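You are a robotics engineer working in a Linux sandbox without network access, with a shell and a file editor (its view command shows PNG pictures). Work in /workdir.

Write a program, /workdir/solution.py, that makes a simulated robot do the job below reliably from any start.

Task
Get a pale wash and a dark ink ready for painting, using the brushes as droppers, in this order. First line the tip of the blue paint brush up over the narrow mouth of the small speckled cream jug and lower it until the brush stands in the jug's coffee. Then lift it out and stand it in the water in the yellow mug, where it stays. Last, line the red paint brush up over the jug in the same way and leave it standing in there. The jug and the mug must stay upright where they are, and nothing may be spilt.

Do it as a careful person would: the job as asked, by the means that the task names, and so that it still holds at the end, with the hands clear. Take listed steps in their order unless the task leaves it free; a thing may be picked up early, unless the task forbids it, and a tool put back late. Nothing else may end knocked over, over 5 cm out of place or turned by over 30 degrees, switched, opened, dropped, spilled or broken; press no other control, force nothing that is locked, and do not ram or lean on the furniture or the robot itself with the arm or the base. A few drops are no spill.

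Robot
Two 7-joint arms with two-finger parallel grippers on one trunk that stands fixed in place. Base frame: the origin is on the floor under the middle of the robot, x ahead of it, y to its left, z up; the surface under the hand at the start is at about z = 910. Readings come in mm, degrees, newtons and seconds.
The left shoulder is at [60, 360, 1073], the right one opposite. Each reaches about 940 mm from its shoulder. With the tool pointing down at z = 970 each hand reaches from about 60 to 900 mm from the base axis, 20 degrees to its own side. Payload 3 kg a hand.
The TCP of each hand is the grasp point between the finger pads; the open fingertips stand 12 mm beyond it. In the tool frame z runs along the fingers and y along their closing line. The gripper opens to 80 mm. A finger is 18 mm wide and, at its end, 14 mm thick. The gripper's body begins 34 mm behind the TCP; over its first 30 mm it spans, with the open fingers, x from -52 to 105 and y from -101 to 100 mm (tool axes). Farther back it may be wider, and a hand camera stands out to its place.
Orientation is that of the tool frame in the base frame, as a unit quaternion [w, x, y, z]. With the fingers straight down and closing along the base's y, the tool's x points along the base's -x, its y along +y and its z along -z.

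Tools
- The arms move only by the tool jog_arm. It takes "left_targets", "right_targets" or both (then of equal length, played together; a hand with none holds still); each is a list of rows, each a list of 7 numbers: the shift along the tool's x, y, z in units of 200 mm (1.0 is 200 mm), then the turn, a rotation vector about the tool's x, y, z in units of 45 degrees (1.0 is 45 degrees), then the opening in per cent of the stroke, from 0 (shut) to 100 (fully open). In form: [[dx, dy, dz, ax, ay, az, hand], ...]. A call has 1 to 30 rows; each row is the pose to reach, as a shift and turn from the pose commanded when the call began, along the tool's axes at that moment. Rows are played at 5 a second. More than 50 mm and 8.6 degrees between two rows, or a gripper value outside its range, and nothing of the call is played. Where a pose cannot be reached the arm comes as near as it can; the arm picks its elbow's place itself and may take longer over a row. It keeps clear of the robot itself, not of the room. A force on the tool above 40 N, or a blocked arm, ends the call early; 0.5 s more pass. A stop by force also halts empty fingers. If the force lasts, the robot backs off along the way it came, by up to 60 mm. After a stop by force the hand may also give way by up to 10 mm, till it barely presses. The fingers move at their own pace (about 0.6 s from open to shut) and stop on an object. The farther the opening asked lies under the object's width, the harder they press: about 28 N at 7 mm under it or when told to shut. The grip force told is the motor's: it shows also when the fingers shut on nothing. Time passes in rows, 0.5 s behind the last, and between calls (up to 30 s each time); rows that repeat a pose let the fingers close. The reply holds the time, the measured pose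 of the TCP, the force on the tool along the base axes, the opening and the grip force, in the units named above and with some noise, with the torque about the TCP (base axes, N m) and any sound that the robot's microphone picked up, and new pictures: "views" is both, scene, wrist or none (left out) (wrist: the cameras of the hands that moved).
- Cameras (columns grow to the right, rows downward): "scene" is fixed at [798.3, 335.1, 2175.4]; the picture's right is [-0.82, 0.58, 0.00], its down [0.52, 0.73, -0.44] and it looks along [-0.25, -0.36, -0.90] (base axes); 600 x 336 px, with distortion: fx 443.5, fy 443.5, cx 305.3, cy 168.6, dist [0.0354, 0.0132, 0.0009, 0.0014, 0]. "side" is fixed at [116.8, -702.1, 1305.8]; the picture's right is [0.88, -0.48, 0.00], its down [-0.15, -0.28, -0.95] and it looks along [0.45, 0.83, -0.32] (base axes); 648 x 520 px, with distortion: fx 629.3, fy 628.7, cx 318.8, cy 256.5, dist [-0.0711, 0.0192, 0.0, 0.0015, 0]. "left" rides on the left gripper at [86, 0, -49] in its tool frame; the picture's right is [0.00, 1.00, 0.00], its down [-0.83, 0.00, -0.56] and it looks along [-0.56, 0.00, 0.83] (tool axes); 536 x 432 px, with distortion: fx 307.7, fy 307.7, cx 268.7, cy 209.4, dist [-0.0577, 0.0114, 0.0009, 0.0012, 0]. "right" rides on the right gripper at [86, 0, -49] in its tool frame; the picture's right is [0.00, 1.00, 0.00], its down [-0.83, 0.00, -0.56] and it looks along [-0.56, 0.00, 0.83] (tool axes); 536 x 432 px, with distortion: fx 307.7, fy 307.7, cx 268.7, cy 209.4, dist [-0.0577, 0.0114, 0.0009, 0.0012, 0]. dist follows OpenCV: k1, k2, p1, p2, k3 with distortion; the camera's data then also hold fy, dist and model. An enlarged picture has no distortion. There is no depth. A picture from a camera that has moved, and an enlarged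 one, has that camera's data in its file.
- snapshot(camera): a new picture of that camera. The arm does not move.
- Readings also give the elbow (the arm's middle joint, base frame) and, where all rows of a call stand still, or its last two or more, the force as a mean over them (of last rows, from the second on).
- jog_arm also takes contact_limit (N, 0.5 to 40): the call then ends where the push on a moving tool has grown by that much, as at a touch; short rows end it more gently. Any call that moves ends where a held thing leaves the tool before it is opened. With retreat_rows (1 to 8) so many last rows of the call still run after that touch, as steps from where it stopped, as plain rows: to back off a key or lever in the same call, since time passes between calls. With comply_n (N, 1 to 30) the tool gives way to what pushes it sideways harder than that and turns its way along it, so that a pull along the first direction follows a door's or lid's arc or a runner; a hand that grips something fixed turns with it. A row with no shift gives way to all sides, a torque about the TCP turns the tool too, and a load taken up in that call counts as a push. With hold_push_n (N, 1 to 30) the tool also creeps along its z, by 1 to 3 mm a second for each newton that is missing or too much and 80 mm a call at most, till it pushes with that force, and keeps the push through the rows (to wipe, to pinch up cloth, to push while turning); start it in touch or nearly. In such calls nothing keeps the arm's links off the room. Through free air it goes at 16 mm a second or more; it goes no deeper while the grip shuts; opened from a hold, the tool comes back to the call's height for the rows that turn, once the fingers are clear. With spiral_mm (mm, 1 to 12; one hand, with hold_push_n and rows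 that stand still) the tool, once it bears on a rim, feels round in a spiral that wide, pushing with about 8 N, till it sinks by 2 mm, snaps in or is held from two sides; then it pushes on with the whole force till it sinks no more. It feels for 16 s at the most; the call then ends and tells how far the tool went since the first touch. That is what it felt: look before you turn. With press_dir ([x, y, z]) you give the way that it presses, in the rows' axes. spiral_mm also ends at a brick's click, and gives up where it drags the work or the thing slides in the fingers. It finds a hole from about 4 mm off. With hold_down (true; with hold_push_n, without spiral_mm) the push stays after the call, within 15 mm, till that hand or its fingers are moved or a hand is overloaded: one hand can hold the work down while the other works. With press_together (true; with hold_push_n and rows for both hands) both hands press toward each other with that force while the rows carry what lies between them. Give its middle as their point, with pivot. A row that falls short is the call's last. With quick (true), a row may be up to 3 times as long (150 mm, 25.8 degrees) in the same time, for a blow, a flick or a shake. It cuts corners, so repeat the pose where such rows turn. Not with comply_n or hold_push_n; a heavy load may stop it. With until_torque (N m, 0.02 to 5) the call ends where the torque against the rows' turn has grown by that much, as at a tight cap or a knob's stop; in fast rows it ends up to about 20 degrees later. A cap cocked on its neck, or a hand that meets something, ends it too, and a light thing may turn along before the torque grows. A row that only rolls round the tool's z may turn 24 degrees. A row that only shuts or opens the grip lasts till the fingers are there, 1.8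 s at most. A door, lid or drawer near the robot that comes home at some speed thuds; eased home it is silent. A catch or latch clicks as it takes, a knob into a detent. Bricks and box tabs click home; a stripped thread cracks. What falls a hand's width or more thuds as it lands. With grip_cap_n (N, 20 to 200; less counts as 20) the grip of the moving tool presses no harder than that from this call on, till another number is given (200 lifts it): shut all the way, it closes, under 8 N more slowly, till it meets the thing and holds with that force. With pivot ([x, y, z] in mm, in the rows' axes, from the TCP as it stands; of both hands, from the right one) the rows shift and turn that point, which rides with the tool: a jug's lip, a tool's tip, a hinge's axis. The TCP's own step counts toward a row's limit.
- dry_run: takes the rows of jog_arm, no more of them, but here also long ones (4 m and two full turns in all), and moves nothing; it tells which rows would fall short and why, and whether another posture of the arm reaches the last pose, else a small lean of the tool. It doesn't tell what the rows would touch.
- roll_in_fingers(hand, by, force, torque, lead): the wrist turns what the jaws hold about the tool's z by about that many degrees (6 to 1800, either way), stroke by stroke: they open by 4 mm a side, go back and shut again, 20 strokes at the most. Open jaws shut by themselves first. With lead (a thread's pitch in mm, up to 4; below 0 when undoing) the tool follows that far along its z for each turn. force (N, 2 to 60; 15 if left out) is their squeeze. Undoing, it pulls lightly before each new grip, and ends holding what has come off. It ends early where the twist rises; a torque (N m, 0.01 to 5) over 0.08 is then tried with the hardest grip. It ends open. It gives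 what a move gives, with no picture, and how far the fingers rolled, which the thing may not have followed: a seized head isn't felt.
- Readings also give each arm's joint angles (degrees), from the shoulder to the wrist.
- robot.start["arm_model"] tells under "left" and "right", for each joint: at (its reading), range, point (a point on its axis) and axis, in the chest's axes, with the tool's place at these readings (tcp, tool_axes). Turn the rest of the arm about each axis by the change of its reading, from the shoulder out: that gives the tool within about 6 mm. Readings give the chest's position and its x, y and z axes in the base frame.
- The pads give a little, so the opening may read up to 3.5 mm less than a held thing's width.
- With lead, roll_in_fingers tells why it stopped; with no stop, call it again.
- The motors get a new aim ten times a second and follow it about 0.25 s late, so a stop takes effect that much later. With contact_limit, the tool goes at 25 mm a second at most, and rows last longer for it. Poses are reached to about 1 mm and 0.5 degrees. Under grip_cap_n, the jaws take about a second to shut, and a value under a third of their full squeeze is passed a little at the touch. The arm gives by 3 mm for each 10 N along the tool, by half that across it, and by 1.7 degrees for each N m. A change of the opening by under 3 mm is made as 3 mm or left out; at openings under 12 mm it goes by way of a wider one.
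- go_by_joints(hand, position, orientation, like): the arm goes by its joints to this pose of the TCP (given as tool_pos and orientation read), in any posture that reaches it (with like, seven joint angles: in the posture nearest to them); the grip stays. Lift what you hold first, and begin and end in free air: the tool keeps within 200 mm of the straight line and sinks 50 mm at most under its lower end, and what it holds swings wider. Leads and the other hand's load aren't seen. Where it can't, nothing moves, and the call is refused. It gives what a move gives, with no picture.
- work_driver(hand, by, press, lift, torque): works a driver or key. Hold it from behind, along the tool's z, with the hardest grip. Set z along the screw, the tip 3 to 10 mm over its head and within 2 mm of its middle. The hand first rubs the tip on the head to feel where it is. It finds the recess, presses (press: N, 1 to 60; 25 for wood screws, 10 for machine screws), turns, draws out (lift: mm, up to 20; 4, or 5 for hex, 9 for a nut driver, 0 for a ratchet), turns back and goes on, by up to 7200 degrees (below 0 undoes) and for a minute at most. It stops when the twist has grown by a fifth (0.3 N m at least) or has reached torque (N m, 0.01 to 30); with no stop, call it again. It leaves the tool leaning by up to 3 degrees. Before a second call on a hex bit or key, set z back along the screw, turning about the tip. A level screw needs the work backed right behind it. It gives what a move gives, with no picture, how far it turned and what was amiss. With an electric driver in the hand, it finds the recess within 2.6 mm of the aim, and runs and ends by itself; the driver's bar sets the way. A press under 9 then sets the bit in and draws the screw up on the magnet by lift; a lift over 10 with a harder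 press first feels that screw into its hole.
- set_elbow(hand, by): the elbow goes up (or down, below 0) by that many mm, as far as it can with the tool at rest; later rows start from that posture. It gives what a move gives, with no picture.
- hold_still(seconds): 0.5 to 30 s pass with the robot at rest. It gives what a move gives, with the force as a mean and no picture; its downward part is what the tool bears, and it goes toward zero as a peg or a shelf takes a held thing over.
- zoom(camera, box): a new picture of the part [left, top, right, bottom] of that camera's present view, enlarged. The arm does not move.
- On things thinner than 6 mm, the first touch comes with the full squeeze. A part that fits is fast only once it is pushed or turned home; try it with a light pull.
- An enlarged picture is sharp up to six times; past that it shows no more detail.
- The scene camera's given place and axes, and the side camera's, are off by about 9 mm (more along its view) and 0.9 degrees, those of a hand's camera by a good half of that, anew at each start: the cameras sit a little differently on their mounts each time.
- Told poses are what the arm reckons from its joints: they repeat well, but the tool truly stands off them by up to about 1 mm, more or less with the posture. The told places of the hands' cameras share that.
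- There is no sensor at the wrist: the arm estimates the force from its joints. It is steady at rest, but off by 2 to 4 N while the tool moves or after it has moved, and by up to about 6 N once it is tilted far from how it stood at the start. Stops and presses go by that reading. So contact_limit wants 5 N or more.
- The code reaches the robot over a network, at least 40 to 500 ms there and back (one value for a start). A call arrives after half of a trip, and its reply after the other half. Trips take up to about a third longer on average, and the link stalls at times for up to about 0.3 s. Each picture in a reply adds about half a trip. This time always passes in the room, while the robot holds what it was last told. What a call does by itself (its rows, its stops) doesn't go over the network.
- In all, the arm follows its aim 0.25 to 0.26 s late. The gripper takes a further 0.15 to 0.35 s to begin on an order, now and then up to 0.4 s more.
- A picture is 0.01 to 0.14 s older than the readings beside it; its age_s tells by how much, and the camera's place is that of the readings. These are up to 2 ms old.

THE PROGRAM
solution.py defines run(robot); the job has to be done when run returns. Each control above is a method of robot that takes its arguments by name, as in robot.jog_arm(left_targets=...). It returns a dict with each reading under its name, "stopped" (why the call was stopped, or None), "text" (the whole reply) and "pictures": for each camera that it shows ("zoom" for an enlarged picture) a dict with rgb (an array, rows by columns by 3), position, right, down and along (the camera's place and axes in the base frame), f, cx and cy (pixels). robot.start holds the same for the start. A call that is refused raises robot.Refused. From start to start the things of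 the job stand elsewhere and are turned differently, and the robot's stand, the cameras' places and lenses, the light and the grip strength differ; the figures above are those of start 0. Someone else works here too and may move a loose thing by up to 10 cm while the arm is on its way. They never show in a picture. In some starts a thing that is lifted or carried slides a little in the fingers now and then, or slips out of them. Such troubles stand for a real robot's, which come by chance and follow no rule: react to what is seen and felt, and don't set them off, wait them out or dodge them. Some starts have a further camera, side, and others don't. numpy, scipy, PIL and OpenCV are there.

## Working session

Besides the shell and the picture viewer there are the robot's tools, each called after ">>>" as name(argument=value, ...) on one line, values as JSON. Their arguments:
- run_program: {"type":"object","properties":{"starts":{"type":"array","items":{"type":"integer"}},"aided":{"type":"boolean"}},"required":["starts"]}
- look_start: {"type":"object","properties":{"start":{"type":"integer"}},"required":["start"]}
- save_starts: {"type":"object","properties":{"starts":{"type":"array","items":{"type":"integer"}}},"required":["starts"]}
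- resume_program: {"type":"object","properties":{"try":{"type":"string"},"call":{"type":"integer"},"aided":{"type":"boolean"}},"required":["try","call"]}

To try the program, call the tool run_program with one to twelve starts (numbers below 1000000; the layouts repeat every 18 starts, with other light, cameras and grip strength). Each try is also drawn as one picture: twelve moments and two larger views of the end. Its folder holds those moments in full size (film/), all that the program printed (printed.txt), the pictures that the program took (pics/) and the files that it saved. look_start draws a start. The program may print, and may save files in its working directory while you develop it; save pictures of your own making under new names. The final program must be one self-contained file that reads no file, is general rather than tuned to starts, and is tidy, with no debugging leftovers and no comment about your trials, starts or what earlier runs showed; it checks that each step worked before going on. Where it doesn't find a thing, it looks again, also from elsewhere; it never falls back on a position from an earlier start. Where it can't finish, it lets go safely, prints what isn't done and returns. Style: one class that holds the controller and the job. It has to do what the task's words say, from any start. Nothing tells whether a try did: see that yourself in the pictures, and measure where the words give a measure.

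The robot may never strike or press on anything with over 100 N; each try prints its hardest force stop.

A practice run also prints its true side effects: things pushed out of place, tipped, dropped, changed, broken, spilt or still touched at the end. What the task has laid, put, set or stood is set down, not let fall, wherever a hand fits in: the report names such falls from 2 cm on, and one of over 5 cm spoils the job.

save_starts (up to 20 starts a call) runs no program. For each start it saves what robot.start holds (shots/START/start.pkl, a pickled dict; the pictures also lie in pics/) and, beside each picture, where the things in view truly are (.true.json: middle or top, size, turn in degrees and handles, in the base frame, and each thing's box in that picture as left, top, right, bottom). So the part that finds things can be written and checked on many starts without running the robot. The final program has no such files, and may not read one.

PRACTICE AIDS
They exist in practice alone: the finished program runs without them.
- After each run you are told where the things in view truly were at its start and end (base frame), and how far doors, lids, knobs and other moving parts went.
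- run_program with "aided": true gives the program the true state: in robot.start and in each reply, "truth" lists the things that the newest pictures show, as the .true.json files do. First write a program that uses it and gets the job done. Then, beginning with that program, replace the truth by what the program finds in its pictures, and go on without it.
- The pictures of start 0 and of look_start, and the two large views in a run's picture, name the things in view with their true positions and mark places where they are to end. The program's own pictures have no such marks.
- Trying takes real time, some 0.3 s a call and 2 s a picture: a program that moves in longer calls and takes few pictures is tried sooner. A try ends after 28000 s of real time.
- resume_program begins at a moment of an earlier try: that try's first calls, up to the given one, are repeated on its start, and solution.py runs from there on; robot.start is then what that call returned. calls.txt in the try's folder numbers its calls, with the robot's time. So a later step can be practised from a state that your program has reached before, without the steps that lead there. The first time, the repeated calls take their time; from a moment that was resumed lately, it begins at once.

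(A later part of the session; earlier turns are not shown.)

```bash
cd /workdir/dev && wc -l p*.py dbg.py && cat build.sh && cat p0_head.py && cat p1_motion.py
```

```text
   75 p0_head.py
  373 p1_motion.py
  299 p2_vision.py
  388 p3_job.py
   18 probe_ref.py
   21 probe_survey.py
   21 probe_touch.py
   65 dbg.py
 1260 total
#!/bin/bash
cd /workdir/dev
cat p0_head.py p1_motion.py p2_vision.py p3_job.py $1 > ../solution.py && python -m py_compile ../solution.py && wc -l ../solution.py
"""Dips the blue brush in the jug, stands it in the mug, and stands the red brush in the jug.

Each of the three steps is the same: find the brush, take it, line its tip up over the
vessel while the other hand's camera watches, lower it to the bottom, ease it against the
rim, let go, and look that it stands. Lengths are in mm, angles in degrees, all in the base frame.
"""
import itertools
from types import SimpleNamespace as Record

import cv2
import numpy as np
from scipy import ndimage, optimize
from scipy.spatial.transform import Rotation

UP = np.array([0.0, 0.0, 1.0])
OTHER = {"left": "right", "right": "left"}

# The arm, stretched straight up: shoulder to elbow, elbow to wrist, wrist to TCP.
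UPPER_ARM = np.array([82.5, 0.0, 316.0])
FOREARM = np.array([-82.5, 0.0, 384.0])
HAND = np.array([-88.0, 0.0, 207.0])
JOINT_SIGNS = {"left": np.array([-1, 1, -1, 1, -1, 1, -1]), "right": np.ones(7)}
JOINT_WEIGHTS = np.array([1.0, 1.0, 1.0, 1.0, 0.7, 0.7, 0.4])
CAMERA_PLACE = np.array([86.0, 0.0, -49.0])
CAMERA_AXES = np.array([[0.0, 1.0, 0.0], [-0.8262, 0.0, -0.5634], [-0.5634, 0.0, 0.8262]]).T
FINGERTIP = 12.0
FINGER_HALF_WIDTH = 9.0
STROKE = 80.0

# Balls (x, y, z, radius) that cover the arm's links, each in its link's frame.
UPPER_ARM_BALLS = [(0, 0, 0, 125), (0, 0, 130, 75), (0, 0, 215, 70), (40, 0, 285, 75)]
FOREARM_BALLS = [(0, -50, 0, 68), (0, 50, 0, 68), (-55, 0, 55, 72), (-82, 0, 130, 65), (-82, 0, 200, 72),
                 (-82, 0, 260, 95), (-82, 0, 320, 105)]
WRIST_BALLS = [(0, 0, 0, 62), (0, -72, 0, 58), (0, 72, 0, 58), (-45, 0, 0, 56), (-88, 0, -48, 56),
               (-88, 0, -5, 54), (-88, 0, 35, 52)]
HAND_BALLS = ([(0, y, z, 24) for y in range(-80, 81, 16) for z in (-54, -67, -82)]
              + [(-38, y, z, 15) for y in (-12, 12) for z in (-54, -72)]
              + [(88, 0, -56, 23), (62, 0, -74, 12), (42, 0, -86, 12), (0, 0, -125, 50)]
              + [(x, y, -122, 28) for x in (-16, 16) for y in (-66, -44, 44, 66)])
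# One finger, from its pad outward.
FINGER_BALLS = [(0, 7, 2, 11), (0, 10, -12, 12), (0, 14, -26, 15)]

COUNTER_Z = 910.0
# Whatever travels stays this far over the counter, above any vessel that may have been moved.
SAFE_HEIGHT = 100.0
# The part of the room that is mapped, and boxes (low corner, high corner) that the arms
# stay out of: the walls, the robot's mast, and both ends of the work top.
MAP_LOW, MAP_HIGH = np.array([380.0, -440.0]), np.array([1040.0, 400.0])
MAP_CELL, MAP_HEIGHT = 6.0, 270.0
KEEP_OUT = np.array([[(1000, -2000, 0), (2000, 2000, 3000)], [(-2000, -2000, 0), (2000, -790, 3000)],
                     [(-2000, -60, 0), (40, 60, 3000)], [(690, -2000, 0), (2000, -450, 1225)],
                     [(660, 360, 0), (2000, 2000, 1170)], [(-2000, -2000, 0), (2000, 2000, 800)]], float)
# Where the left hand's camera looks from, and at what; mirrored for the right hand.
PARKING = np.array([(560, 380, 1360), (680, -20, COUNTER_Z)])
LOOKOUTS = np.array([[(780, 200, 1350), (720, -20, COUNTER_Z)], [(560, 20, 1380), (700, 60, COUNTER_Z)],
                     [(420, 210, 1320), (680, 120, COUNTER_Z)]])

# A brush, measured from its tip: where its coloured handle begins, and where it ends.
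BRUSH_NECK, BRUSH_LENGTH, BRUSH_RADIUS = 42.0, 185.0, 3.5
# A vessel: colour, outer profile (height, radius), free radius and height of the narrowest
# place inside, height of its floor, and how far its handle stands out from its axis.
VESSELS = {
    "jug": Record(colour="cream", bore=21.0, bore_height=66.0, floor=5.0, reach=64.0,
                  profile=np.array([(0, 20), (10, 25), (22, 29), (32, 30), (45, 28), (58, 24), (68, 23.5), (80, 26.0)])),
    "mug": Record(colour="yellow", bore=35.0, bore_height=95.0, floor=6.0, reach=79.0,
                  profile=np.array([(0, 37), (5, 39), (20, 39), (35, 39), (50, 39), (65, 39), (80, 39), (95, 39.0)])),
}
STEPS = [("blue", "jug"), ("blue", "mug"), ("red", "jug")]
# The fingers' opening round a brush, the widths that they read on one, and their height over the counter.
BRUSH_OPENING, BRUSH_WIDTHS, FINGER_CLEARANCE = 34.0, (1.5, 9.0), 1.6
# The gaps that a plan should keep, the best first, and how often a step is tried.
PLAN_GAPS = (18.0, 10.0, 4.0)
ATTEMPTS = 12


class BrushJob:
    """The controller of both arms and their cameras, and the job done with them."""

    def __init__(self, robot):
        self.robot = robot
        self.readings = dict(robot.start)
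        self.random = np.random.default_rng(0)
        model = robot.start["arm_model"]
        chest = np.array(robot.start["chest position"])
        self.shoulder = {side: chest + model[side]["point"][0] for side in OTHER}
        self.limits = {side: np.array(model[side]["range"]).T for side in OTHER}
        self.home = {side: self.joints(side) for side in OTHER}
        self.parked = {}
        self.opening = {side: STROKE for side in OTHER}
        self.mount_error = {side: np.zeros(6) for side in OTHER}
        self.cells = self.lattice(MAP_LOW, MAP_HIGH, MAP_CELL)
        self.clutter = np.full(self.cells.shape[:2], MAP_HEIGHT - 20.0)
        self.bare = np.zeros(self.cells.shape[:2], bool)
        self.vessels = {}
        self.brushes = {}
        self.held = None
        self.set_down = {}
        self.field = None
        self.update_field()

    # ---------------------------------------------------------------- geometry

    @staticmethod
    def unit(vector):
        vector = np.asarray(vector, float)
        return vector / np.linalg.norm(vector, axis=-1, keepdims=True)

    @staticmethod
    def heading(degrees):
        """Level unit vectors at these angles from the base's x."""
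        angle = np.radians(degrees)
        return np.stack([np.cos(angle), np.sin(angle), 0 * angle], -1)

    @staticmethod
    def turn(axis, radians):
        """Rotation matrices about the y (1) or z (2) axis."""
        cos, sin = np.cos(radians), np.sin(radians)
        matrix = np.zeros(np.shape(radians) + (3, 3))
        first, second = (axis + 1) % 3, (axis + 2) % 3
        matrix[..., axis, axis] = 1
        matrix[..., first, first] = matrix[..., second, second] = cos
        matrix[..., second, first], matrix[..., first, second] = sin, -sin
        return matrix

    @staticmethod
    def apply(matrix, vector):
        return (matrix @ np.asarray(vector, float)[..., None])[..., 0]

    @classmethod
    def frame(cls, z, x):
        """Axes with this z, and with x as near to the given one as can be."""
        z = cls.unit(z)
        y = cls.unit(np.cross(z, x))
        return np.stack(np.broadcast_arrays(np.cross(y, z), y, z), -1)

    @staticmethod
    def lattice(low, high, step):
        """A grid of points in the plane, indexed by the first and then the second coordinate."""
        ticks = [np.arange(a, b + step / 2, step) for a, b in zip(low, high)]
        return np.stack(np.meshgrid(*ticks, indexing="ij"), -1)

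    @staticmethod
    def at_height(points, z):
        return np.concatenate([points[..., :2], np.broadcast_to(z, points.shape[:-1])[..., None]], -1)

    @staticmethod
    def between(start, end, share):
        """The pose this share of the way from one pose to another."""
        twist = Rotation.from_matrix(start[1].T @ end[1]).as_rotvec()
        return (start[0] + share * (end[0] - start[0]),
                start[1] @ Rotation.from_rotvec(share * twist).as_matrix())

    @staticmethod
    def apart(first, second):
        """The distance and the angle between two poses."""
        return (np.linalg.norm(first[0] - second[0]),
                np.degrees(Rotation.from_matrix(first[1].T @ second[1]).magnitude()))

    # -------------------------------------------------------------- kinematics

    def joints(self, side):
        return np.array(self.readings[side + "_joint angles"], float)

    def pose(self, side):
        w, x, y, z = self.readings[side + "_orientation"]
        return np.array(self.readings[side + "_tool_pos"], float), Rotation.from_quat([x, y, z, w]).as_matrix()

    def links(self, side, joints):
        """The poses of upper arm, forearm, wrist and tool."""
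        angle = np.moveaxis(np.radians(joints) * JOINT_SIGNS[side], -1, 0)
        upper = self.turn(2, angle[0]) @ self.turn(1, angle[1]) @ self.turn(2, angle[2])
        fore = upper @ self.turn(1, angle[3])
        wrist = fore @ self.turn(2, angle[4]) @ self.turn(1, angle[5])
        elbow_at = self.shoulder[side] + upper @ UPPER_ARM
        wrist_at = elbow_at + fore @ FOREARM
        return [(self.shoulder[side] + 0 * elbow_at, upper), (elbow_at, fore), (wrist_at, wrist),
                (wrist_at + wrist @ HAND, wrist @ self.turn(2, angle[6]))]

    def postures(self, side, places, axes, step=8.0):
        """All postures for these tool poses, sampled along the last joint, and the pose of each."""
        low, high = self.limits[side]
        last = np.radians(np.arange(low[6] + step / 2, high[6], step)) * JOINT_SIGNS[side][6]
        index = np.repeat(np.arange(len(places)), len(last))
        last = np.tile(last, len(places))
        wrist = axes[index] @ self.turn(2, -last)
        span = places[index] - wrist @ HAND - self.shoulder[side]
        first, second = np.linalg.norm(UPPER_ARM), np.linalg.norm(FOREARM)
        straight = np.arctan2(UPPER_ARM[0], UPPER_ARM[2]) - np.arctan2(FOREARM[0], FOREARM[2])
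        with np.errstate(invalid="ignore"):
            bend = straight + np.arccos(((span ** 2).sum(-1) - first ** 2 - second ** 2) / (2 * first * second))
            in_fore = self.turn(1, -bend) @ UPPER_ARM + FOREARM
            in_wrist = np.einsum("nij,ni->nj", wrist, span)
            roll = np.arcsin(-in_wrist[:, 1] / in_fore[:, 0])
        index, last, wrist, bend, in_fore, in_wrist, roll = (
            array[np.isfinite(roll)] for array in (index, last, wrist, bend, in_fore, in_wrist, roll))
        found = []
        for twist in (roll, np.pi - roll):
            pitch = (np.arctan2(in_fore[:, 0] * np.cos(twist), in_fore[:, 2])
                     - np.arctan2(in_wrist[:, 0], in_wrist[:, 2]))
            upper = wrist @ self.turn(1, -pitch) @ self.turn(2, -twist) @ self.turn(1, -bend)
            for sign in (1, -1):
                found.append(np.stack([np.arctan2(sign * upper[:, 1, 2], sign * upper[:, 0, 2]),
                                       sign * np.arccos(np.clip(upper[:, 2, 2], -1, 1)),
                                       np.arctan2(sign * upper[:, 2, 1], -sign * upper[:, 2, 0]),
                                       bend, twist, pitch, last], -1))
        middle = (low + high) / 2
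        joints = (np.degrees(np.concatenate(found)) * JOINT_SIGNS[side] - middle + 180) % 360 - 180 + middle
        usable = self.slack(side, joints) > 3
        return joints[usable], np.tile(index, 4)[usable]

    def slack(self, side, joints):
        """How far the nearest joint is from its end, from a straight elbow or from a folded wrist."""
        low, high = self.limits[side]
        room = np.minimum(joints - low, high - joints).min(-1)
        return np.minimum.reduce([room, joints[..., 3] - 36, 160 - joints[..., 3], joints[..., 5] + 10, 160 - joints[..., 5]])

    def strain(self, side, joints):
        """A cost for postures that are near their limits, far from the usual one or low in the elbow."""
        elbow = self.links(side, joints)[1][0] - self.shoulder[side]
        return (np.maximum(0, 25 - self.slack(side, joints)) ** 2 / 150
                + np.linalg.norm((joints - self.home[side]) * JOINT_WEIGHTS, axis=-1) / 100
                + np.maximum(0, 120 - elbow[..., 2]) / 100)

    def follow(self, side, joints, poses):
        """The postures passed on straight lines through these poses, or None if the arm can't."""
        path = [joints]
        for goal in poses:
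            start = self.links(side, joints)[3]
            distance, angle = self.apart(start, goal)
            count = int(max(distance / 20, angle / 5)) + 1
            for share in np.arange(1, count + 1) / count:
                place, axes = self.between(start, goal, share)
                for _ in range(3):
                    places, frames = self.links(side, joints + np.vstack([np.zeros(7), 0.1 * np.eye(7)]))[3]
                    error = np.c_[place - places, 300 * Rotation.from_matrix(axes @ frames.swapaxes(1, 2)).as_rotvec()]
                    jacobian = (error[0] - error[1:]).T / 0.1
                    joints = joints + jacobian.T @ np.linalg.solve(jacobian @ jacobian.T + 0.01 * np.eye(6), error[0])
                if np.linalg.norm(error[0]) > 1.5 or np.abs(joints - path[-1]).max() > 20 or self.slack(side, joints) < 1:
                    return None
                path.append(joints)

    # --------------------------------------------------------------- clearance

    @staticmethod
    def placed(balls, place, axes):
        """Balls given in a frame, moved to the base frame."""
        balls = np.asarray(balls, float)
        centres = balls[:, :3] @ np.swapaxes(axes, -1, -2) + place[..., None, :]
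        return np.concatenate([centres, np.broadcast_to(balls[:, 3:], centres.shape[:-1] + (1,))], -1)

    @staticmethod
    def finger_balls(opening):
        return [(x, sign * (y + opening / 2), z, radius) for x, y, z, radius in FINGER_BALLS for sign in (1, -1)]

    @staticmethod
    def brush_points(brush, start=0.0, count=16):
        return brush.tip + np.linspace(start, BRUSH_LENGTH, count)[:, None] * brush.axis

    def balls(self, side, joints, opening=None, with_brush=False):
        """Balls that cover an arm in these postures."""
        tool = HAND_BALLS + self.finger_balls(self.opening[side] if opening is None else opening)
        if with_brush and self.held and self.held.side == side:
            tool = tool + [(*point, 6) for point in self.brush_points(self.held)]
        parts = (UPPER_ARM_BALLS, FOREARM_BALLS, WRIST_BALLS, tool)
        return np.concatenate([self.placed(part, *link) for part, link in zip(parts, self.links(side, joints))], -2)

    def update_field(self, without=None):
        """Works out the distance from each place over the counter to the nearest thing on it."""
        heights = self.clutter.copy()

        def raise_post(centre, radius, top):
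            near = np.linalg.norm(self.cells - centre[:2], axis=-1) <= radius
            heights[near] = np.maximum(heights[near], top)

        for name, vessel in self.vessels.items():
            shape = VESSELS[name]
            raise_post(vessel.centre, shape.profile[:, 1].max() if vessel.mapped else shape.reach, shape.profile[-1, 0])
        for colour, brush in self.brushes.items():
            if colour != without:
                for point in self.brush_points(brush, count=40):
                    raise_post(point, 6.0, point[2] + BRUSH_RADIUS - COUNTER_Z)
        levels = np.arange(0, MAP_HEIGHT + 150, MAP_CELL)
        free = (levels >= heights[..., None] + MAP_CELL / 2) | (heights[..., None] <= 0)
        self.field = ndimage.distance_transform_edt(free, sampling=MAP_CELL).astype(np.float32) - MAP_CELL / 3

    def room_gap(self, balls):
        """The least gap between these balls and the things on the counter or the bounds of the room."""
        centres, radii = balls[..., :3], balls[..., 3]
        index = (centres - [*MAP_LOW, COUNTER_Z]) / MAP_CELL
        inside = np.clip(index, 0, np.array(self.field.shape) - 1)
        gap = ndimage.map_coordinates(self.field, inside.reshape(-1, 3).T, order=1).reshape(radii.shape)
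        gap = np.hypot(np.maximum(gap, 0), np.linalg.norm(index - inside, axis=-1) * MAP_CELL)
        for low, high in KEEP_OUT:
            gap = np.minimum(gap, np.linalg.norm(centres - np.clip(centres, low, high), axis=-1))
        return (gap - radii).min(-1)

    def counter_gap(self, balls):
        before = np.maximum(MAP_LOW[0] - balls[..., 0], 0)
        return (np.hypot(before, np.maximum(balls[..., 2] - COUNTER_Z, 0)) - balls[..., 3]).min(-1)

    def self_gap(self, side, balls):
        """The gap between an arm's wrist and hand and the column that it stands on."""
        balls = balls[..., len(UPPER_ARM_BALLS) + len(FOREARM_BALLS):, :]
        offset = balls[..., :3] - self.shoulder[side]
        offset[..., 2] = np.maximum(offset[..., 2] - 100, 0)
        return (np.linalg.norm(offset, axis=-1) - balls[..., 3]).min(-1) - 130

    @staticmethod
    def ball_gap(balls, others):
        """The least gap between these balls and one set of others."""
        centres = balls[..., :3]
        squares = (centres ** 2).sum(-1)[..., None] + (others[:, :3] ** 2).sum(-1) - 2 * centres @ others[:, :3].T
        return (np.sqrt(np.maximum(squares, 0)) - others[:, 3] - balls[..., 3:]).min((-1, -2))

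    def free_gap(self, side, joints):
        """The least gap all round an arm that moves through the air, with what it holds."""
        balls = self.balls(side, joints, with_brush=True)
        other = self.balls(OTHER[side], self.joints(OTHER[side]), with_brush=True)
        return np.minimum.reduce([self.room_gap(balls), self.counter_gap(balls) - SAFE_HEIGHT,
                                  self.self_gap(side, balls), self.ball_gap(balls, other) - 10])

    def work_gap(self, side, joints, opening):
        """The least gap round an arm at work, whose fingers may come down to the counter."""
        balls = self.balls(side, joints, opening)
        other = self.balls(OTHER[side], self.joints(OTHER[side]))
        return np.minimum.reduce([self.room_gap(balls), self.self_gap(side, balls), self.ball_gap(balls, other) - 10,
                                  2 * self.counter_gap(balls[..., :-2 * len(FINGER_BALLS), :])])

    # ------------------------------------------------------------------ motion

    def call(self, control, **arguments):
        reply = getattr(self.robot, control)(**arguments)
        self.readings.update(reply)
        return reply

    def slide(self, side, poses, speed=100.0, contact_limit=None):
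        """Moves the tool on straight lines through these poses. Tells whether it got there."""
        origin = start = self.pose(side)
        rows = []
        for goal in poses:
            distance, angle = self.apart(start, goal)
            count = min(int(max(distance, 4 * angle) / (speed / 5)) + 1, 30 // len(poses))
            for share in np.arange(1, count + 1) / count:
                place, axes = self.between(start, goal, share)
                twist = Rotation.from_matrix(origin[1].T @ axes).as_rotvec(degrees=True)
                rows.append([*(origin[1].T @ (place - origin[0]) / 200).tolist(), *(twist / 45).tolist(),
                             100 * self.opening[side] / STROKE])
            start = goal
        options = {"contact_limit": contact_limit} if contact_limit else {}
        reply = self.call("jog_arm", **{side + "_targets": rows}, views="none", **options)
        distance, angle = self.apart(self.pose(side), poses[-1])
        return not reply["stopped"] and distance < 4 and angle < 3

    def grip(self, side, opening):
        """Opens or shuts the fingers, and gives the width at which they came to rest."""
        self.opening[side] = opening
        row = [0.0] * 6 + [100 * opening / STROKE]
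        self.call("jog_arm", **{side + "_targets": [row] * 4}, views="none")
        return self.readings[side + "_gripper_width"]

    def route(self, side, goal):
        """Postures that lead from the present one to this one through free air, or None."""
        ends = np.array([self.joints(side), goal])
        end_gaps, end_places = self.free_gap(side, ends), self.links(side, ends)[3][0]

        def passable(first, second):
            path = np.linspace(first, second, int(np.abs(second - first).max() / 3) + 2)
            from_ends = np.linalg.norm(self.links(side, path)[3][0][:, None] - end_places, axis=-1)
            return (self.free_gap(side, path) >= np.minimum(25, (end_gaps - 3 + 0.1 * from_ends).min(1))).all()

        def nearest(tree, joints):
            return min(tree, key=lambda branch: np.linalg.norm((branch[-1] - joints) * JOINT_WEIGHTS))

        def shortened(stops):
            if len(stops) == 1:
                return []
            last = next(k for k in range(len(stops) - 1, 0, -1) if k == 1 or passable(stops[0], stops[k]))
            return [stops[last]] + shortened(stops[last:])

        if passable(*ends):
            return [goal]
        # Two trees of postures grow toward each other, first straight up and then ever more widely.
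        trees = [[[end]] for end in ends]
        for count in range(900):
            tree, opposite = trees[count % 2], trees[1 - count % 2]
            if count < 6:
                place, axes = self.links(side, tree[-1][-1])[3]
                path = self.follow(side, tree[-1][-1], [(place + 50 * UP, axes)])
                wish = tree[-1][-1] if path is None else path[-1]
            else:
                wish = ends[0] + self.random.uniform() * (goal - ends[0]) + self.random.normal(0, 8 + count / 15, 7)
            branch = nearest(tree, wish)
            step = branch[-1] + (wish - branch[-1]) * 35 / max(np.linalg.norm(wish - branch[-1]), 35)
            if self.slack(side, step) > 3 and passable(branch[-1], step):
                tree.append(branch + [step])
                meeting = nearest(opposite, step)
                if passable(step, meeting[-1]):
                    return shortened((tree[-1] + meeting[::-1])[::-1 if count % 2 else 1])
        return None

    def swing(self, side, goal):
        """Takes an arm straight to a posture, in halves where the way bends or is refused. Tells whether it got there."""
        start = self.joints(side)
        length = np.abs(goal - start).max()
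        if length < 0.5:
            return True
        places, axes = self.links(side, np.array([start, (start + goal) / 2, goal]))[3]
        if np.linalg.norm(places[1] - (places[0] + places[2]) / 2) < 45:
            try:
                return not self.call("go_by_joints", hand=side, position=places[2].tolist(), like=goal.tolist(),
                                     orientation=np.roll(Rotation.from_matrix(axes[2]).as_quat(), 1).tolist())["stopped"]
            except self.robot.Refused:
                if length < 16:
                    return self.slide(side, [(places[2], axes[2])])
        return (self.swing(side, (start + goal) / 2) and np.abs(goal - self.joints(side)).max() < 0.9 * length
                and self.swing(side, goal))

    def travel(self, side, goal):
        """Takes an arm to a posture through free air. Tells whether it got there."""
        stops = self.route(side, goal)
        return stops is not None and all(self.swing(side, stop) for stop in stops)

    def ranked(self, side, start, places, axes, costs, least_gap, opening):
        """Yields (pose index, posture, cost) for postures that keep clear of the room, cheapest from the start first."""
        roomy = np.flatnonzero(self.room_gap(self.placed(HAND_BALLS + self.finger_balls(opening), places, axes)) >= least_gap)
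        joints, index = self.postures(side, places[roomy], axes[roomy])
        total = (costs[roomy[index]] + self.strain(side, joints)
                 + np.linalg.norm((joints - start) * JOINT_WEIGHTS, axis=-1) / 120)
        order = np.argsort(total)[:8000]
        for first in range(0, len(order), 200):
            batch = order[first:first + 200]
            for choice in batch[self.work_gap(side, joints[batch], opening) >= least_gap]:
                yield roomy[index[choice]], joints[choice], total[choice]

    def aim(self, side, places, target, costs, keep_from=()):
        """Takes a hand's camera to the best of these places and points it at the target."""
        rolls = self.heading(np.arange(0, 360, 30))
        along = np.repeat(self.unit(target - places), len(rolls), 0)
        axes = self.frame(along, np.tile(rolls, (len(places), 1))) @ CAMERA_AXES.T
        tool_places = np.repeat(places, len(rolls), 0) - axes @ CAMERA_PLACE
        other = OTHER[side]
        others = self.balls(other, np.array([self.joints(other), *keep_from]), STROKE, with_brush=True).reshape(-1, 4)
        ranked = self.ranked(side, self.joints(side), tool_places, axes, np.repeat(costs, len(rolls)), 30, STROKE)
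        fit = (joints for _, joints, _ in ranked
               if self.free_gap(side, joints) > 20 and self.ball_gap(self.balls(side, joints), others) > 40)
        return any(self.travel(side, joints) for joints in itertools.islice(fit, 0, 12, 4))
```

```bash
cd /workdir/dev && cat p2_vision.py
```

```text
    # ---------------------------------------------------------------- pictures

    def look(self, side):
        return self.view(side, self.call("snapshot", camera=side)["pictures"][side])

    def view(self, side, picture):
        """A picture with its camera, its colour maps, and the part of it that the robot leaves free."""
        axes = np.column_stack([picture["right"], picture["down"], picture["along"]])
        view = Record(side=side, place=np.array(picture["position"], float), axes=Rotation.from_matrix(axes).as_matrix(),
                      focal=np.array([picture["f"], picture.get("fy", picture["f"])]),
                      middle=np.array([picture["cx"], picture["cy"]]), dist=np.array(picture.get("dist", np.zeros(5))))
        rgb = picture["rgb"].astype(np.float32)
        view.open = np.ones(rgb.shape[:2], np.float32)
        other = OTHER[side]
        fingers = self.placed(self.finger_balls(self.readings[side + "_gripper_width"]), *self.pose(side))
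        balls = np.vstack([fingers + [0, 0, 0, 6], self.balls(other, self.joints(other))])
        for pixel, depth, radius in zip(*self.project(view, balls[:, :3]), balls[:, 3]):
            if depth > radius and np.abs(pixel).max() < 5000:
                cv2.circle(view.open, tuple(pixel.astype(int).tolist()), int(1.15 * radius * view.focal[0] / depth), 0, -1)
        view.grey = rgb.mean(-1)
        smooth = cv2.GaussianBlur(rgb, (0, 0), 0.8)
        plain = smooth[(view.open > 0) & (np.ptp(smooth, axis=-1) < 0.2 * view.grey) & (view.grey > 50)]
        if len(plain) > 1000:
            smooth /= np.median(plain / plain.mean(-1, keepdims=True), axis=0)
        level = np.median(plain) if len(plain) > 1000 else 128.0
        light = smooth.mean(-1)
        red, green, blue = np.moveaxis(smooth / (light[..., None] + 0.1 * level), -1, 0)
        warm, rosy = (red + green) / 2 - blue, red - green

        def ramp(value, low, high):
            return np.clip((value - low) / (high - low), 0, 1).astype(np.float32)

        view.colour = {
            "red": np.maximum(np.minimum(red - 2 * green + blue, red - blue), 0).astype(np.float32),
            "blue": np.maximum(np.minimum(blue - red, 2 * (blue - green)), 0).astype(np.float32),
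            "yellow": ramp(warm - 2 * np.maximum(rosy - 0.1, 0), 0.3, 0.7),
            "cream": ramp(warm - 1.5 * np.abs(rosy - 0.015), 0.02, 0.08) * ramp(-warm, -0.55, -0.35),
            "thing": np.maximum(ramp(np.hypot(warm, rosy), 0.04, 0.09), ramp(-light, -0.55 * level, -0.45 * level)),
        }
        return view

    def camera(self, view, error=None):
        """Where a view's camera truly is, and its axes."""
        error = self.mount_error[view.side] if error is None else error
        return view.place + view.axes @ error[:3], view.axes @ Rotation.from_rotvec(error[3:], degrees=True).as_matrix()

    def project(self, view, points):
        """The pixels at which these points show, and their depths."""
        place, axes = self.camera(view)
        seen = (points - place) @ axes
        depth = seen[..., 2]
        x, y = (np.clip(seen[..., k] / np.maximum(depth, 1.0), -4, 4) for k in (0, 1))
        k1, k2, p1, p2, k3 = view.dist
        r2 = x * x + y * y
        gain = 1 + r2 * (k1 + r2 * (k2 + r2 * k3))
        bent = np.stack([x * gain + 2 * p1 * x * y + p2 * (r2 + 2 * x * x),
                         y * gain + 2 * p2 * x * y + p1 * (r2 + 2 * y * y)], -1)
        return bent * view.focal + view.middle, depth

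    def sample(self, view, points, *images):
        """What these images of a view hold at a grid of points; nought outside the picture."""
        pixels, depth = self.project(view, points)
        pixels = np.where(depth[..., None] > 20, pixels, -10).astype(np.float32)
        return [cv2.remap(image, pixels, None, cv2.INTER_LINEAR) for image in images]

    # ------------------------------------------------------------- the counter

    def speckle(self, view, step):
        """The counter's fine pattern as this view shows it from above, and where it shows at all."""
        points = self.at_height(self.lattice(MAP_LOW, MAP_HIGH, step), COUNTER_Z)
        grey, thing, free = self.sample(view, points, view.grey, view.colour["thing"], view.open)
        shown = cv2.erode(((free > 0.99) & (cv2.blur(thing, (5, 5)) < 0.5)).astype(np.uint8), np.ones((3, 3))) > 0
        fine = cv2.GaussianBlur(grey, (0, 0), 0.7) - cv2.GaussianBlur(grey, (0, 0), 2.5)
        fine /= np.sqrt(cv2.GaussianBlur(fine * fine, (0, 0), 3.0) + 0.5)
        return fine * shown, shown

    def calibrate(self, views):
        """Finds how the hand cameras sit on their mounts, by matching the counter's speckle between views."""
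        step, half, search = 1.25, 20, 18
        patterns = [self.speckle(view, step) for view in views]
        rays = []
        for (a, (first, first_shown)), (b, (second, second_shown)) in itertools.combinations(enumerate(patterns), 2):
            reach = half + search
            for i, j in itertools.product(*(range(reach, size - reach, 2 * half) for size in first.shape)):
                patch = np.s_[i - half:i + half + 1, j - half:j + half + 1]
                if min(first_shown[patch].mean(), second_shown[patch].mean()) < 0.9:
                    continue
                match = cv2.matchTemplate(second[i - reach:i + reach + 1, j - reach:j + reach + 1], first[patch],
                                          cv2.TM_CCOEFF_NORMED)
                u, v = np.unravel_index(match.argmax(), match.shape)
                if match[u, v] < 0.35 or min(u, v) == 0 or max(u, v) == 2 * search:
                    continue
                near = np.maximum(match[u - 1:u + 2, v - 1:v + 2] - match[u, v] / 2, 0)
                shift = np.array([u, v]) - search - 1 + ndimage.center_of_mass(near)
                for index, cell in ((a, np.array([i, j])), (b, [i, j] + shift)):
                    place, axes = self.camera(views[index])
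                    rays.append([index, *((np.append(MAP_LOW + step * cell, COUNTER_Z) - place) @ axes)])
        if len(rays) < 60:
            return
        which, rays = np.array(rays)[:, 0].astype(int), np.array(rays)[:, 1:]
        spread = np.tile([4, 4, 9, 0.4, 0.4, 0.4], 2)

        def misfit(unknown):
            errors = dict(zip(OTHER, unknown.reshape(2, 6)))
            cameras = [self.camera(view, errors[view.side]) for view in views]
            places, axes = (np.array(part)[which] for part in zip(*cameras))
            ways = self.apply(axes, rays)
            hits = places[:, :2] + ways[:, :2] * (COUNTER_Z - places[:, 2:]) / ways[:, 2:]
            return np.r_[(hits[::2] - hits[1::2]).ravel() / 3, unknown / spread]

        unknown = optimize.least_squares(misfit, np.zeros(12), loss="soft_l1", f_scale=0.5, x_scale=spread).x
        self.mount_error = dict(zip(OTHER, unknown.reshape(2, 6)))

    def map_counter(self, views):
        """Maps where the counter is bare, and how high the things on it may be."""
        fine = 4
        agreement = 0
        for (first, _), (second, _) in itertools.combinations([self.speckle(v, MAP_CELL / fine) for v in views], 2):
            agreement = np.maximum(agreement, cv2.blur(first * second, (13, 13))[::fine, ::fine])
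        bare = np.zeros(self.cells.shape[:2], bool)
        bare[:agreement.shape[0], :agreement.shape[1]] = agreement[:bare.shape[0], :bare.shape[1]] > 0.35
        labels, _ = ndimage.label(ndimage.binary_opening(bare, np.ones((5, 5))))
        if labels.any():
            self.bare = labels == np.bincount(labels[labels > 0]).argmax()

        if not self.bare.any():
            return

        # A place is empty if some view sees plain grey through it. Beyond the counter's front
        # and left edge the background has colours of its own, so a view says nothing there.
        front, left = self.cells[self.bare][:, 0].min() + 10, self.cells[self.bare][:, 1].max() - 10
        levels = np.arange(12.0, MAP_HEIGHT, MAP_CELL)
        points = np.concatenate([self.at_height(self.cells, COUNTER_Z + level) for level in levels])
        empty, witnesses = False, 0
        for view in views:
            tint = cv2.morphologyEx(np.maximum(view.colour["red"], view.colour["blue"]), cv2.MORPH_TOPHAT, np.ones((11, 11)))
            brush = cv2.dilate(tint, np.ones((3, 3))) > 0.15
            thing = ((cv2.blur(view.colour["thing"], (3, 3)) > 0.5) & ~brush).astype(np.uint8)
            thing = cv2.dilate(cv2.morphologyEx(thing, cv2.MORPH_CLOSE, np.ones((7, 7))), np.ones((3, 3)))
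            thing, free = self.sample(view, points, thing.astype(np.float32), view.open)
            place, _ = self.camera(view)
            behind = place + (points - place) * (place[2] - COUNTER_Z) / np.maximum(place[2] - points[..., 2:], 1)
            empty = empty | ((free > 0.99) & (thing < 0.01))
            witnesses = witnesses + ((free > 0.99) & (behind[..., 0] > front) & (behind[..., 1] < left))
        solid = ((witnesses >= 2) & ~empty).reshape(len(levels), *self.bare.shape)
        labels, _ = ndimage.label(solid)
        levels = levels[:, None, None]
        grounded = np.isin(labels, labels[0][solid[0]]) | ((solid.cumsum(0) * MAP_CELL > 0.55 * levels) & (levels < 190))
        self.clutter = ((solid & grounded) * levels).max(0)

    # ------------------------------------------------------------- the vessels

    def vessel_fit(self, view, shape, centre, half, step):
        """How well a vessel's outline fits its colour in this view for centres round this one, and with what weight."""
        heights, radii = shape.profile.T
        middle = COUNTER_Z + heights[-1] / 2
        place, _ = self.camera(view)
        slope = (centre[:2] - place[:2]) / (middle - place[2])
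        band = 6.0
        size = step * np.ceil((1.15 * radii.max() + band + np.abs(slope) * heights[-1] * 0.65) / step)
        if size.max() > 160:
            return 0.0, 0.0
        offsets = self.lattice(-size, size, step)
        levels = np.linspace(0, heights[-1], 17)
        shares = (COUNTER_Z + levels - middle) / (middle - place[2])
        off_axis = np.linalg.norm(offsets + shares[:, None, None, None] * (centre[:2] + offsets - place[:2]), axis=-1)
        outside = (off_axis - np.interp(levels, heights, radii)[:, None, None]).min(0)
        wall = ((outside < 0) & (outside > -2 * band) & (off_axis[-1] > radii[-1] - 3)).astype(np.float32)
        rim = ((outside > 0) & (outside < band)).astype(np.float32)
        points = self.at_height(centre[:2] + self.lattice(-size - half, size + half, step), middle)
        colour, free = self.sample(view, points, view.colour[shape.colour], view.open)
        (in_wall, wall_free), (in_rim, rim_free) = (
            [cv2.matchTemplate(image, mask / mask.sum(), cv2.TM_CCORR) for image in (colour * free, free)]
            for mask in (wall, rim))
        weight = np.clip(2 * np.minimum(wall_free, rim_free) - 0.8, 0, 1)
        return in_wall / np.maximum(wall_free, 0.1) - in_rim / np.maximum(rim_free, 0.1), weight

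    def best_centre(self, views, name, centre, half, step):
        """The best fitting centre of a vessel near this one, its fit, and how much of it could be seen."""
        fits = [self.vessel_fit(view, VESSELS[name], centre, half, step) for view in views]
        offsets = self.lattice([-half] * 2, [half] * 2, step)
        weight = sum(weight for _, weight in fits) + np.zeros(offsets.shape[:2])
        score = sum(fit * weight for fit, weight in fits) / np.maximum(weight, 1.0)
        best = np.unravel_index(score.argmax(), score.shape)
        return np.append(centre[:2] + offsets[best], COUNTER_Z), score[best], weight[best]

    def find_vessel(self, views, name, low, high):
        """Where a vessel stands within these bounds, or None."""
        tiles = self.lattice(np.add(low, 48), high, 96).reshape(-1, 2)
        centre, _, _ = max((self.best_centre(views, name, tile, 48, 4.0) for tile in tiles), key=lambda fit: fit[1])
        centre, score, _ = self.best_centre(views, name, centre, 8, 1.0)
        return centre if score > 0.25 else None

    # ------------------------------------------------------------- the brushes

    def stroke(self, view, colour, origin, first, second, half, step):
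        """The handle-like stroke of this colour on a piece of a plane: its thick end and its other end, or None."""
        grid = self.lattice(-np.array(half), half, step)
        tint, = self.sample(view, origin + grid[..., :1] * first + grid[..., 1:] * second, view.colour[colour])
        width = int(18 / step) | 1
        tint = cv2.morphologyEx(tint, cv2.MORPH_TOPHAT, cv2.getStructuringElement(cv2.MORPH_ELLIPSE, (width, width)))
        marked = tint > 0.13
        lines = cv2.HoughLinesP(marked.astype(np.uint8), 1, np.pi / 360, int(20 / step),
                                minLineLength=25 / step, maxLineGap=6 / step)
        spots, weights = grid[marked], tint[marked].astype(float)
        best, best_mass = None, 0.0
        for j0, i0, j1, i1 in [] if lines is None else lines[:60, 0]:
            centre, way = (grid[i0, j0] + grid[i1, j1]) / 2, self.unit(grid[i1, j1] - grid[i0, j0])
            span = np.array([-0.5, 0.5]) * np.linalg.norm(grid[i1, j1] - grid[i0, j0])
            for _ in range(4):
                along, across = (spots - centre) @ way, (spots - centre) @ [-way[1], way[0]]
                near = (np.abs(across) < 6) & (along > span[0] - 45) & (along < span[1] + 45)
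                ticks = np.arange(along[near].min() - 1.5 * step, along[near].max() + 2 * step, step)
                mass = ndimage.uniform_filter1d(np.histogram(along[near], ticks, weights=weights[near])[0], 3)
                solid = ndimage.binary_opening(mass > 0.2 * np.percentile(mass, 90), np.ones(int(5 / step)))
                if not solid.any():
                    break
                near &= solid[np.clip(np.digitize(along, ticks) - 1, 0, len(solid) - 1)]
                ends = centre + np.outer(ticks[np.flatnonzero(solid)[[0, -1]] + [0, 1]], way)
                centre = np.average(spots[near], axis=0, weights=weights[near])
                way = np.linalg.eigh(np.cov(spots[near].T, aweights=weights[near]))[1][:, 1]
                span = np.sort((ends - centre) @ way)
            else:
                beside = (np.abs(across) >= 6) & (np.abs(across) < 12) & (along > span[0]) & (along < span[1])
                total = weights[near].sum() - 3 * weights[beside].sum()
                if np.ptp(span) < BRUSH_LENGTH and total > max(best_mass, 40 / step ** 2):
                    best, best_mass = centre + np.outer(span[np.argsort(np.abs(span))], way), total
        return None if best is None else origin + best[:, :1] * first + best[:, 1:] * second

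    def find_lying(self, views, colour):
        """A brush that at least two views show lying on the counter, or None."""
        origin, half = np.append((MAP_LOW + MAP_HIGH) / 2, COUNTER_Z + BRUSH_RADIUS), (MAP_HIGH - MAP_LOW) / 2
        strokes = [self.stroke(view, colour, origin, *np.eye(3)[:2], half, 1.5) for view in views]
        strokes = np.array([ends for ends in strokes if ends is not None
                            and abs(np.linalg.norm(ends[1] - ends[0]) - (BRUSH_LENGTH - BRUSH_NECK)) < 14]).reshape(-1, 2, 3)
        alike = np.linalg.norm(strokes[:, None] - strokes, axis=-1).max(-1) < 15
        if alike.sum(1).max(initial=0) < 2:
            return None
        neck, end = strokes[alike[alike.sum(1).argmax()]].mean(0)
        axis = self.unit(end - neck)
        return Record(tip=neck - BRUSH_NECK * axis, axis=axis, vessel=None)

    def still_lies(self, views, colour):
        """Tells whether a brush is where it was found, by the first of these views that shows the place."""
        brush = self.brushes[colour]
        along, across = np.moveaxis(self.lattice((5, -7), (BRUSH_LENGTH + 40, 7), 0.5)[::8], -1, 0)
        points = brush.tip + along[..., None] * brush.axis + across[..., None] * np.cross(UP, brush.axis)
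        beyond = np.maximum(BRUSH_NECK - along[:, 0], along[:, 0] - BRUSH_LENGTH)
        for view in views:
            tint, free = self.sample(view, points, view.colour[colour], view.open)
            shown, coloured = free.min(1) > 0.99, np.ptp(tint, axis=1) > 0.1
            if (shown & (beyond < -12)).sum() >= 10:
                return coloured[shown & (beyond < -12)].mean() > 0.85 and coloured[shown & (beyond > 12)].sum() < 3
        return True

    def find_standing(self, views, colour, name):
        """A brush that stands in this vessel, from views of at least two sides, or None."""
        shape, centre = VESSELS[name], self.vessels[name].centre
        heights = np.array([shape.floor, shape.profile[-1, 0], 150.0])
        middle = centre + 120 * UP
        # Each view gives a plane that the brush lies in: a line at each of the three heights.
        normals, offsets = [], []
        for view in views:
            place, _ = self.camera(view)
            axes = self.frame(middle - place, UP)
            ends = self.stroke(view, colour, middle, axes[:, 0], axes[:, 1], (110, 120), 1.0)
            if ends is not None:
                normal = self.unit(np.cross(ends[0] - place, ends[1] - place))
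                normals.append(normal[:2])
                offsets.append(normal @ (place - centre) - normal[2] * heights)
        normals, offsets = np.array(normals), np.array(offsets)
        groups = []
        for pair in map(list, itertools.combinations(range(len(normals)), 2)):
            if np.linalg.svd(normals[pair])[1][-1] > 0.22:
                spots = np.linalg.solve(normals[pair], offsets[pair])
                if (np.linalg.norm(spots, axis=0) < [48, shape.profile[-1, 1] + 7, 130]).all():
                    groups.append(np.abs(normals @ spots - offsets).max(1) < 7)
        group = max(groups, key=np.sum, default=None)
        if group is None or 2 * group.sum() < len(normals):
            return None
        low, _, high = np.linalg.lstsq(normals[group], offsets[group], rcond=None)[0].T
        return Record(tip=centre + [*low, shape.floor], axis=self.unit([*(high - low), np.ptp(heights)]), vessel=name)

    def find_held(self, view):
        """Measures how the held brush sits between the pads. Tells whether it could be seen."""
        held = self.held
        place, axes = self.pose(held.side)
        tip, axis = place + axes @ held.tip, axes @ held.axis
        middle = tip + (BRUSH_NECK + BRUSH_LENGTH) / 2 * axis
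        ends = self.stroke(view, held.colour, middle, axis, np.cross(axes[:, 1], axis), (130, 90), 0.7)
        if ends is None:
            return False
        neck, end = (ends[np.argsort(ends @ axis)] - place) @ axes
        axis = self.unit(end - neck)
        if np.linalg.norm(end - neck) < 35 or np.linalg.norm(np.cross(neck, axis)) > 25 or neck @ axis > -20:
            return False
        held.tip, held.axis = neck - BRUSH_NECK * axis, axis
        return True
```

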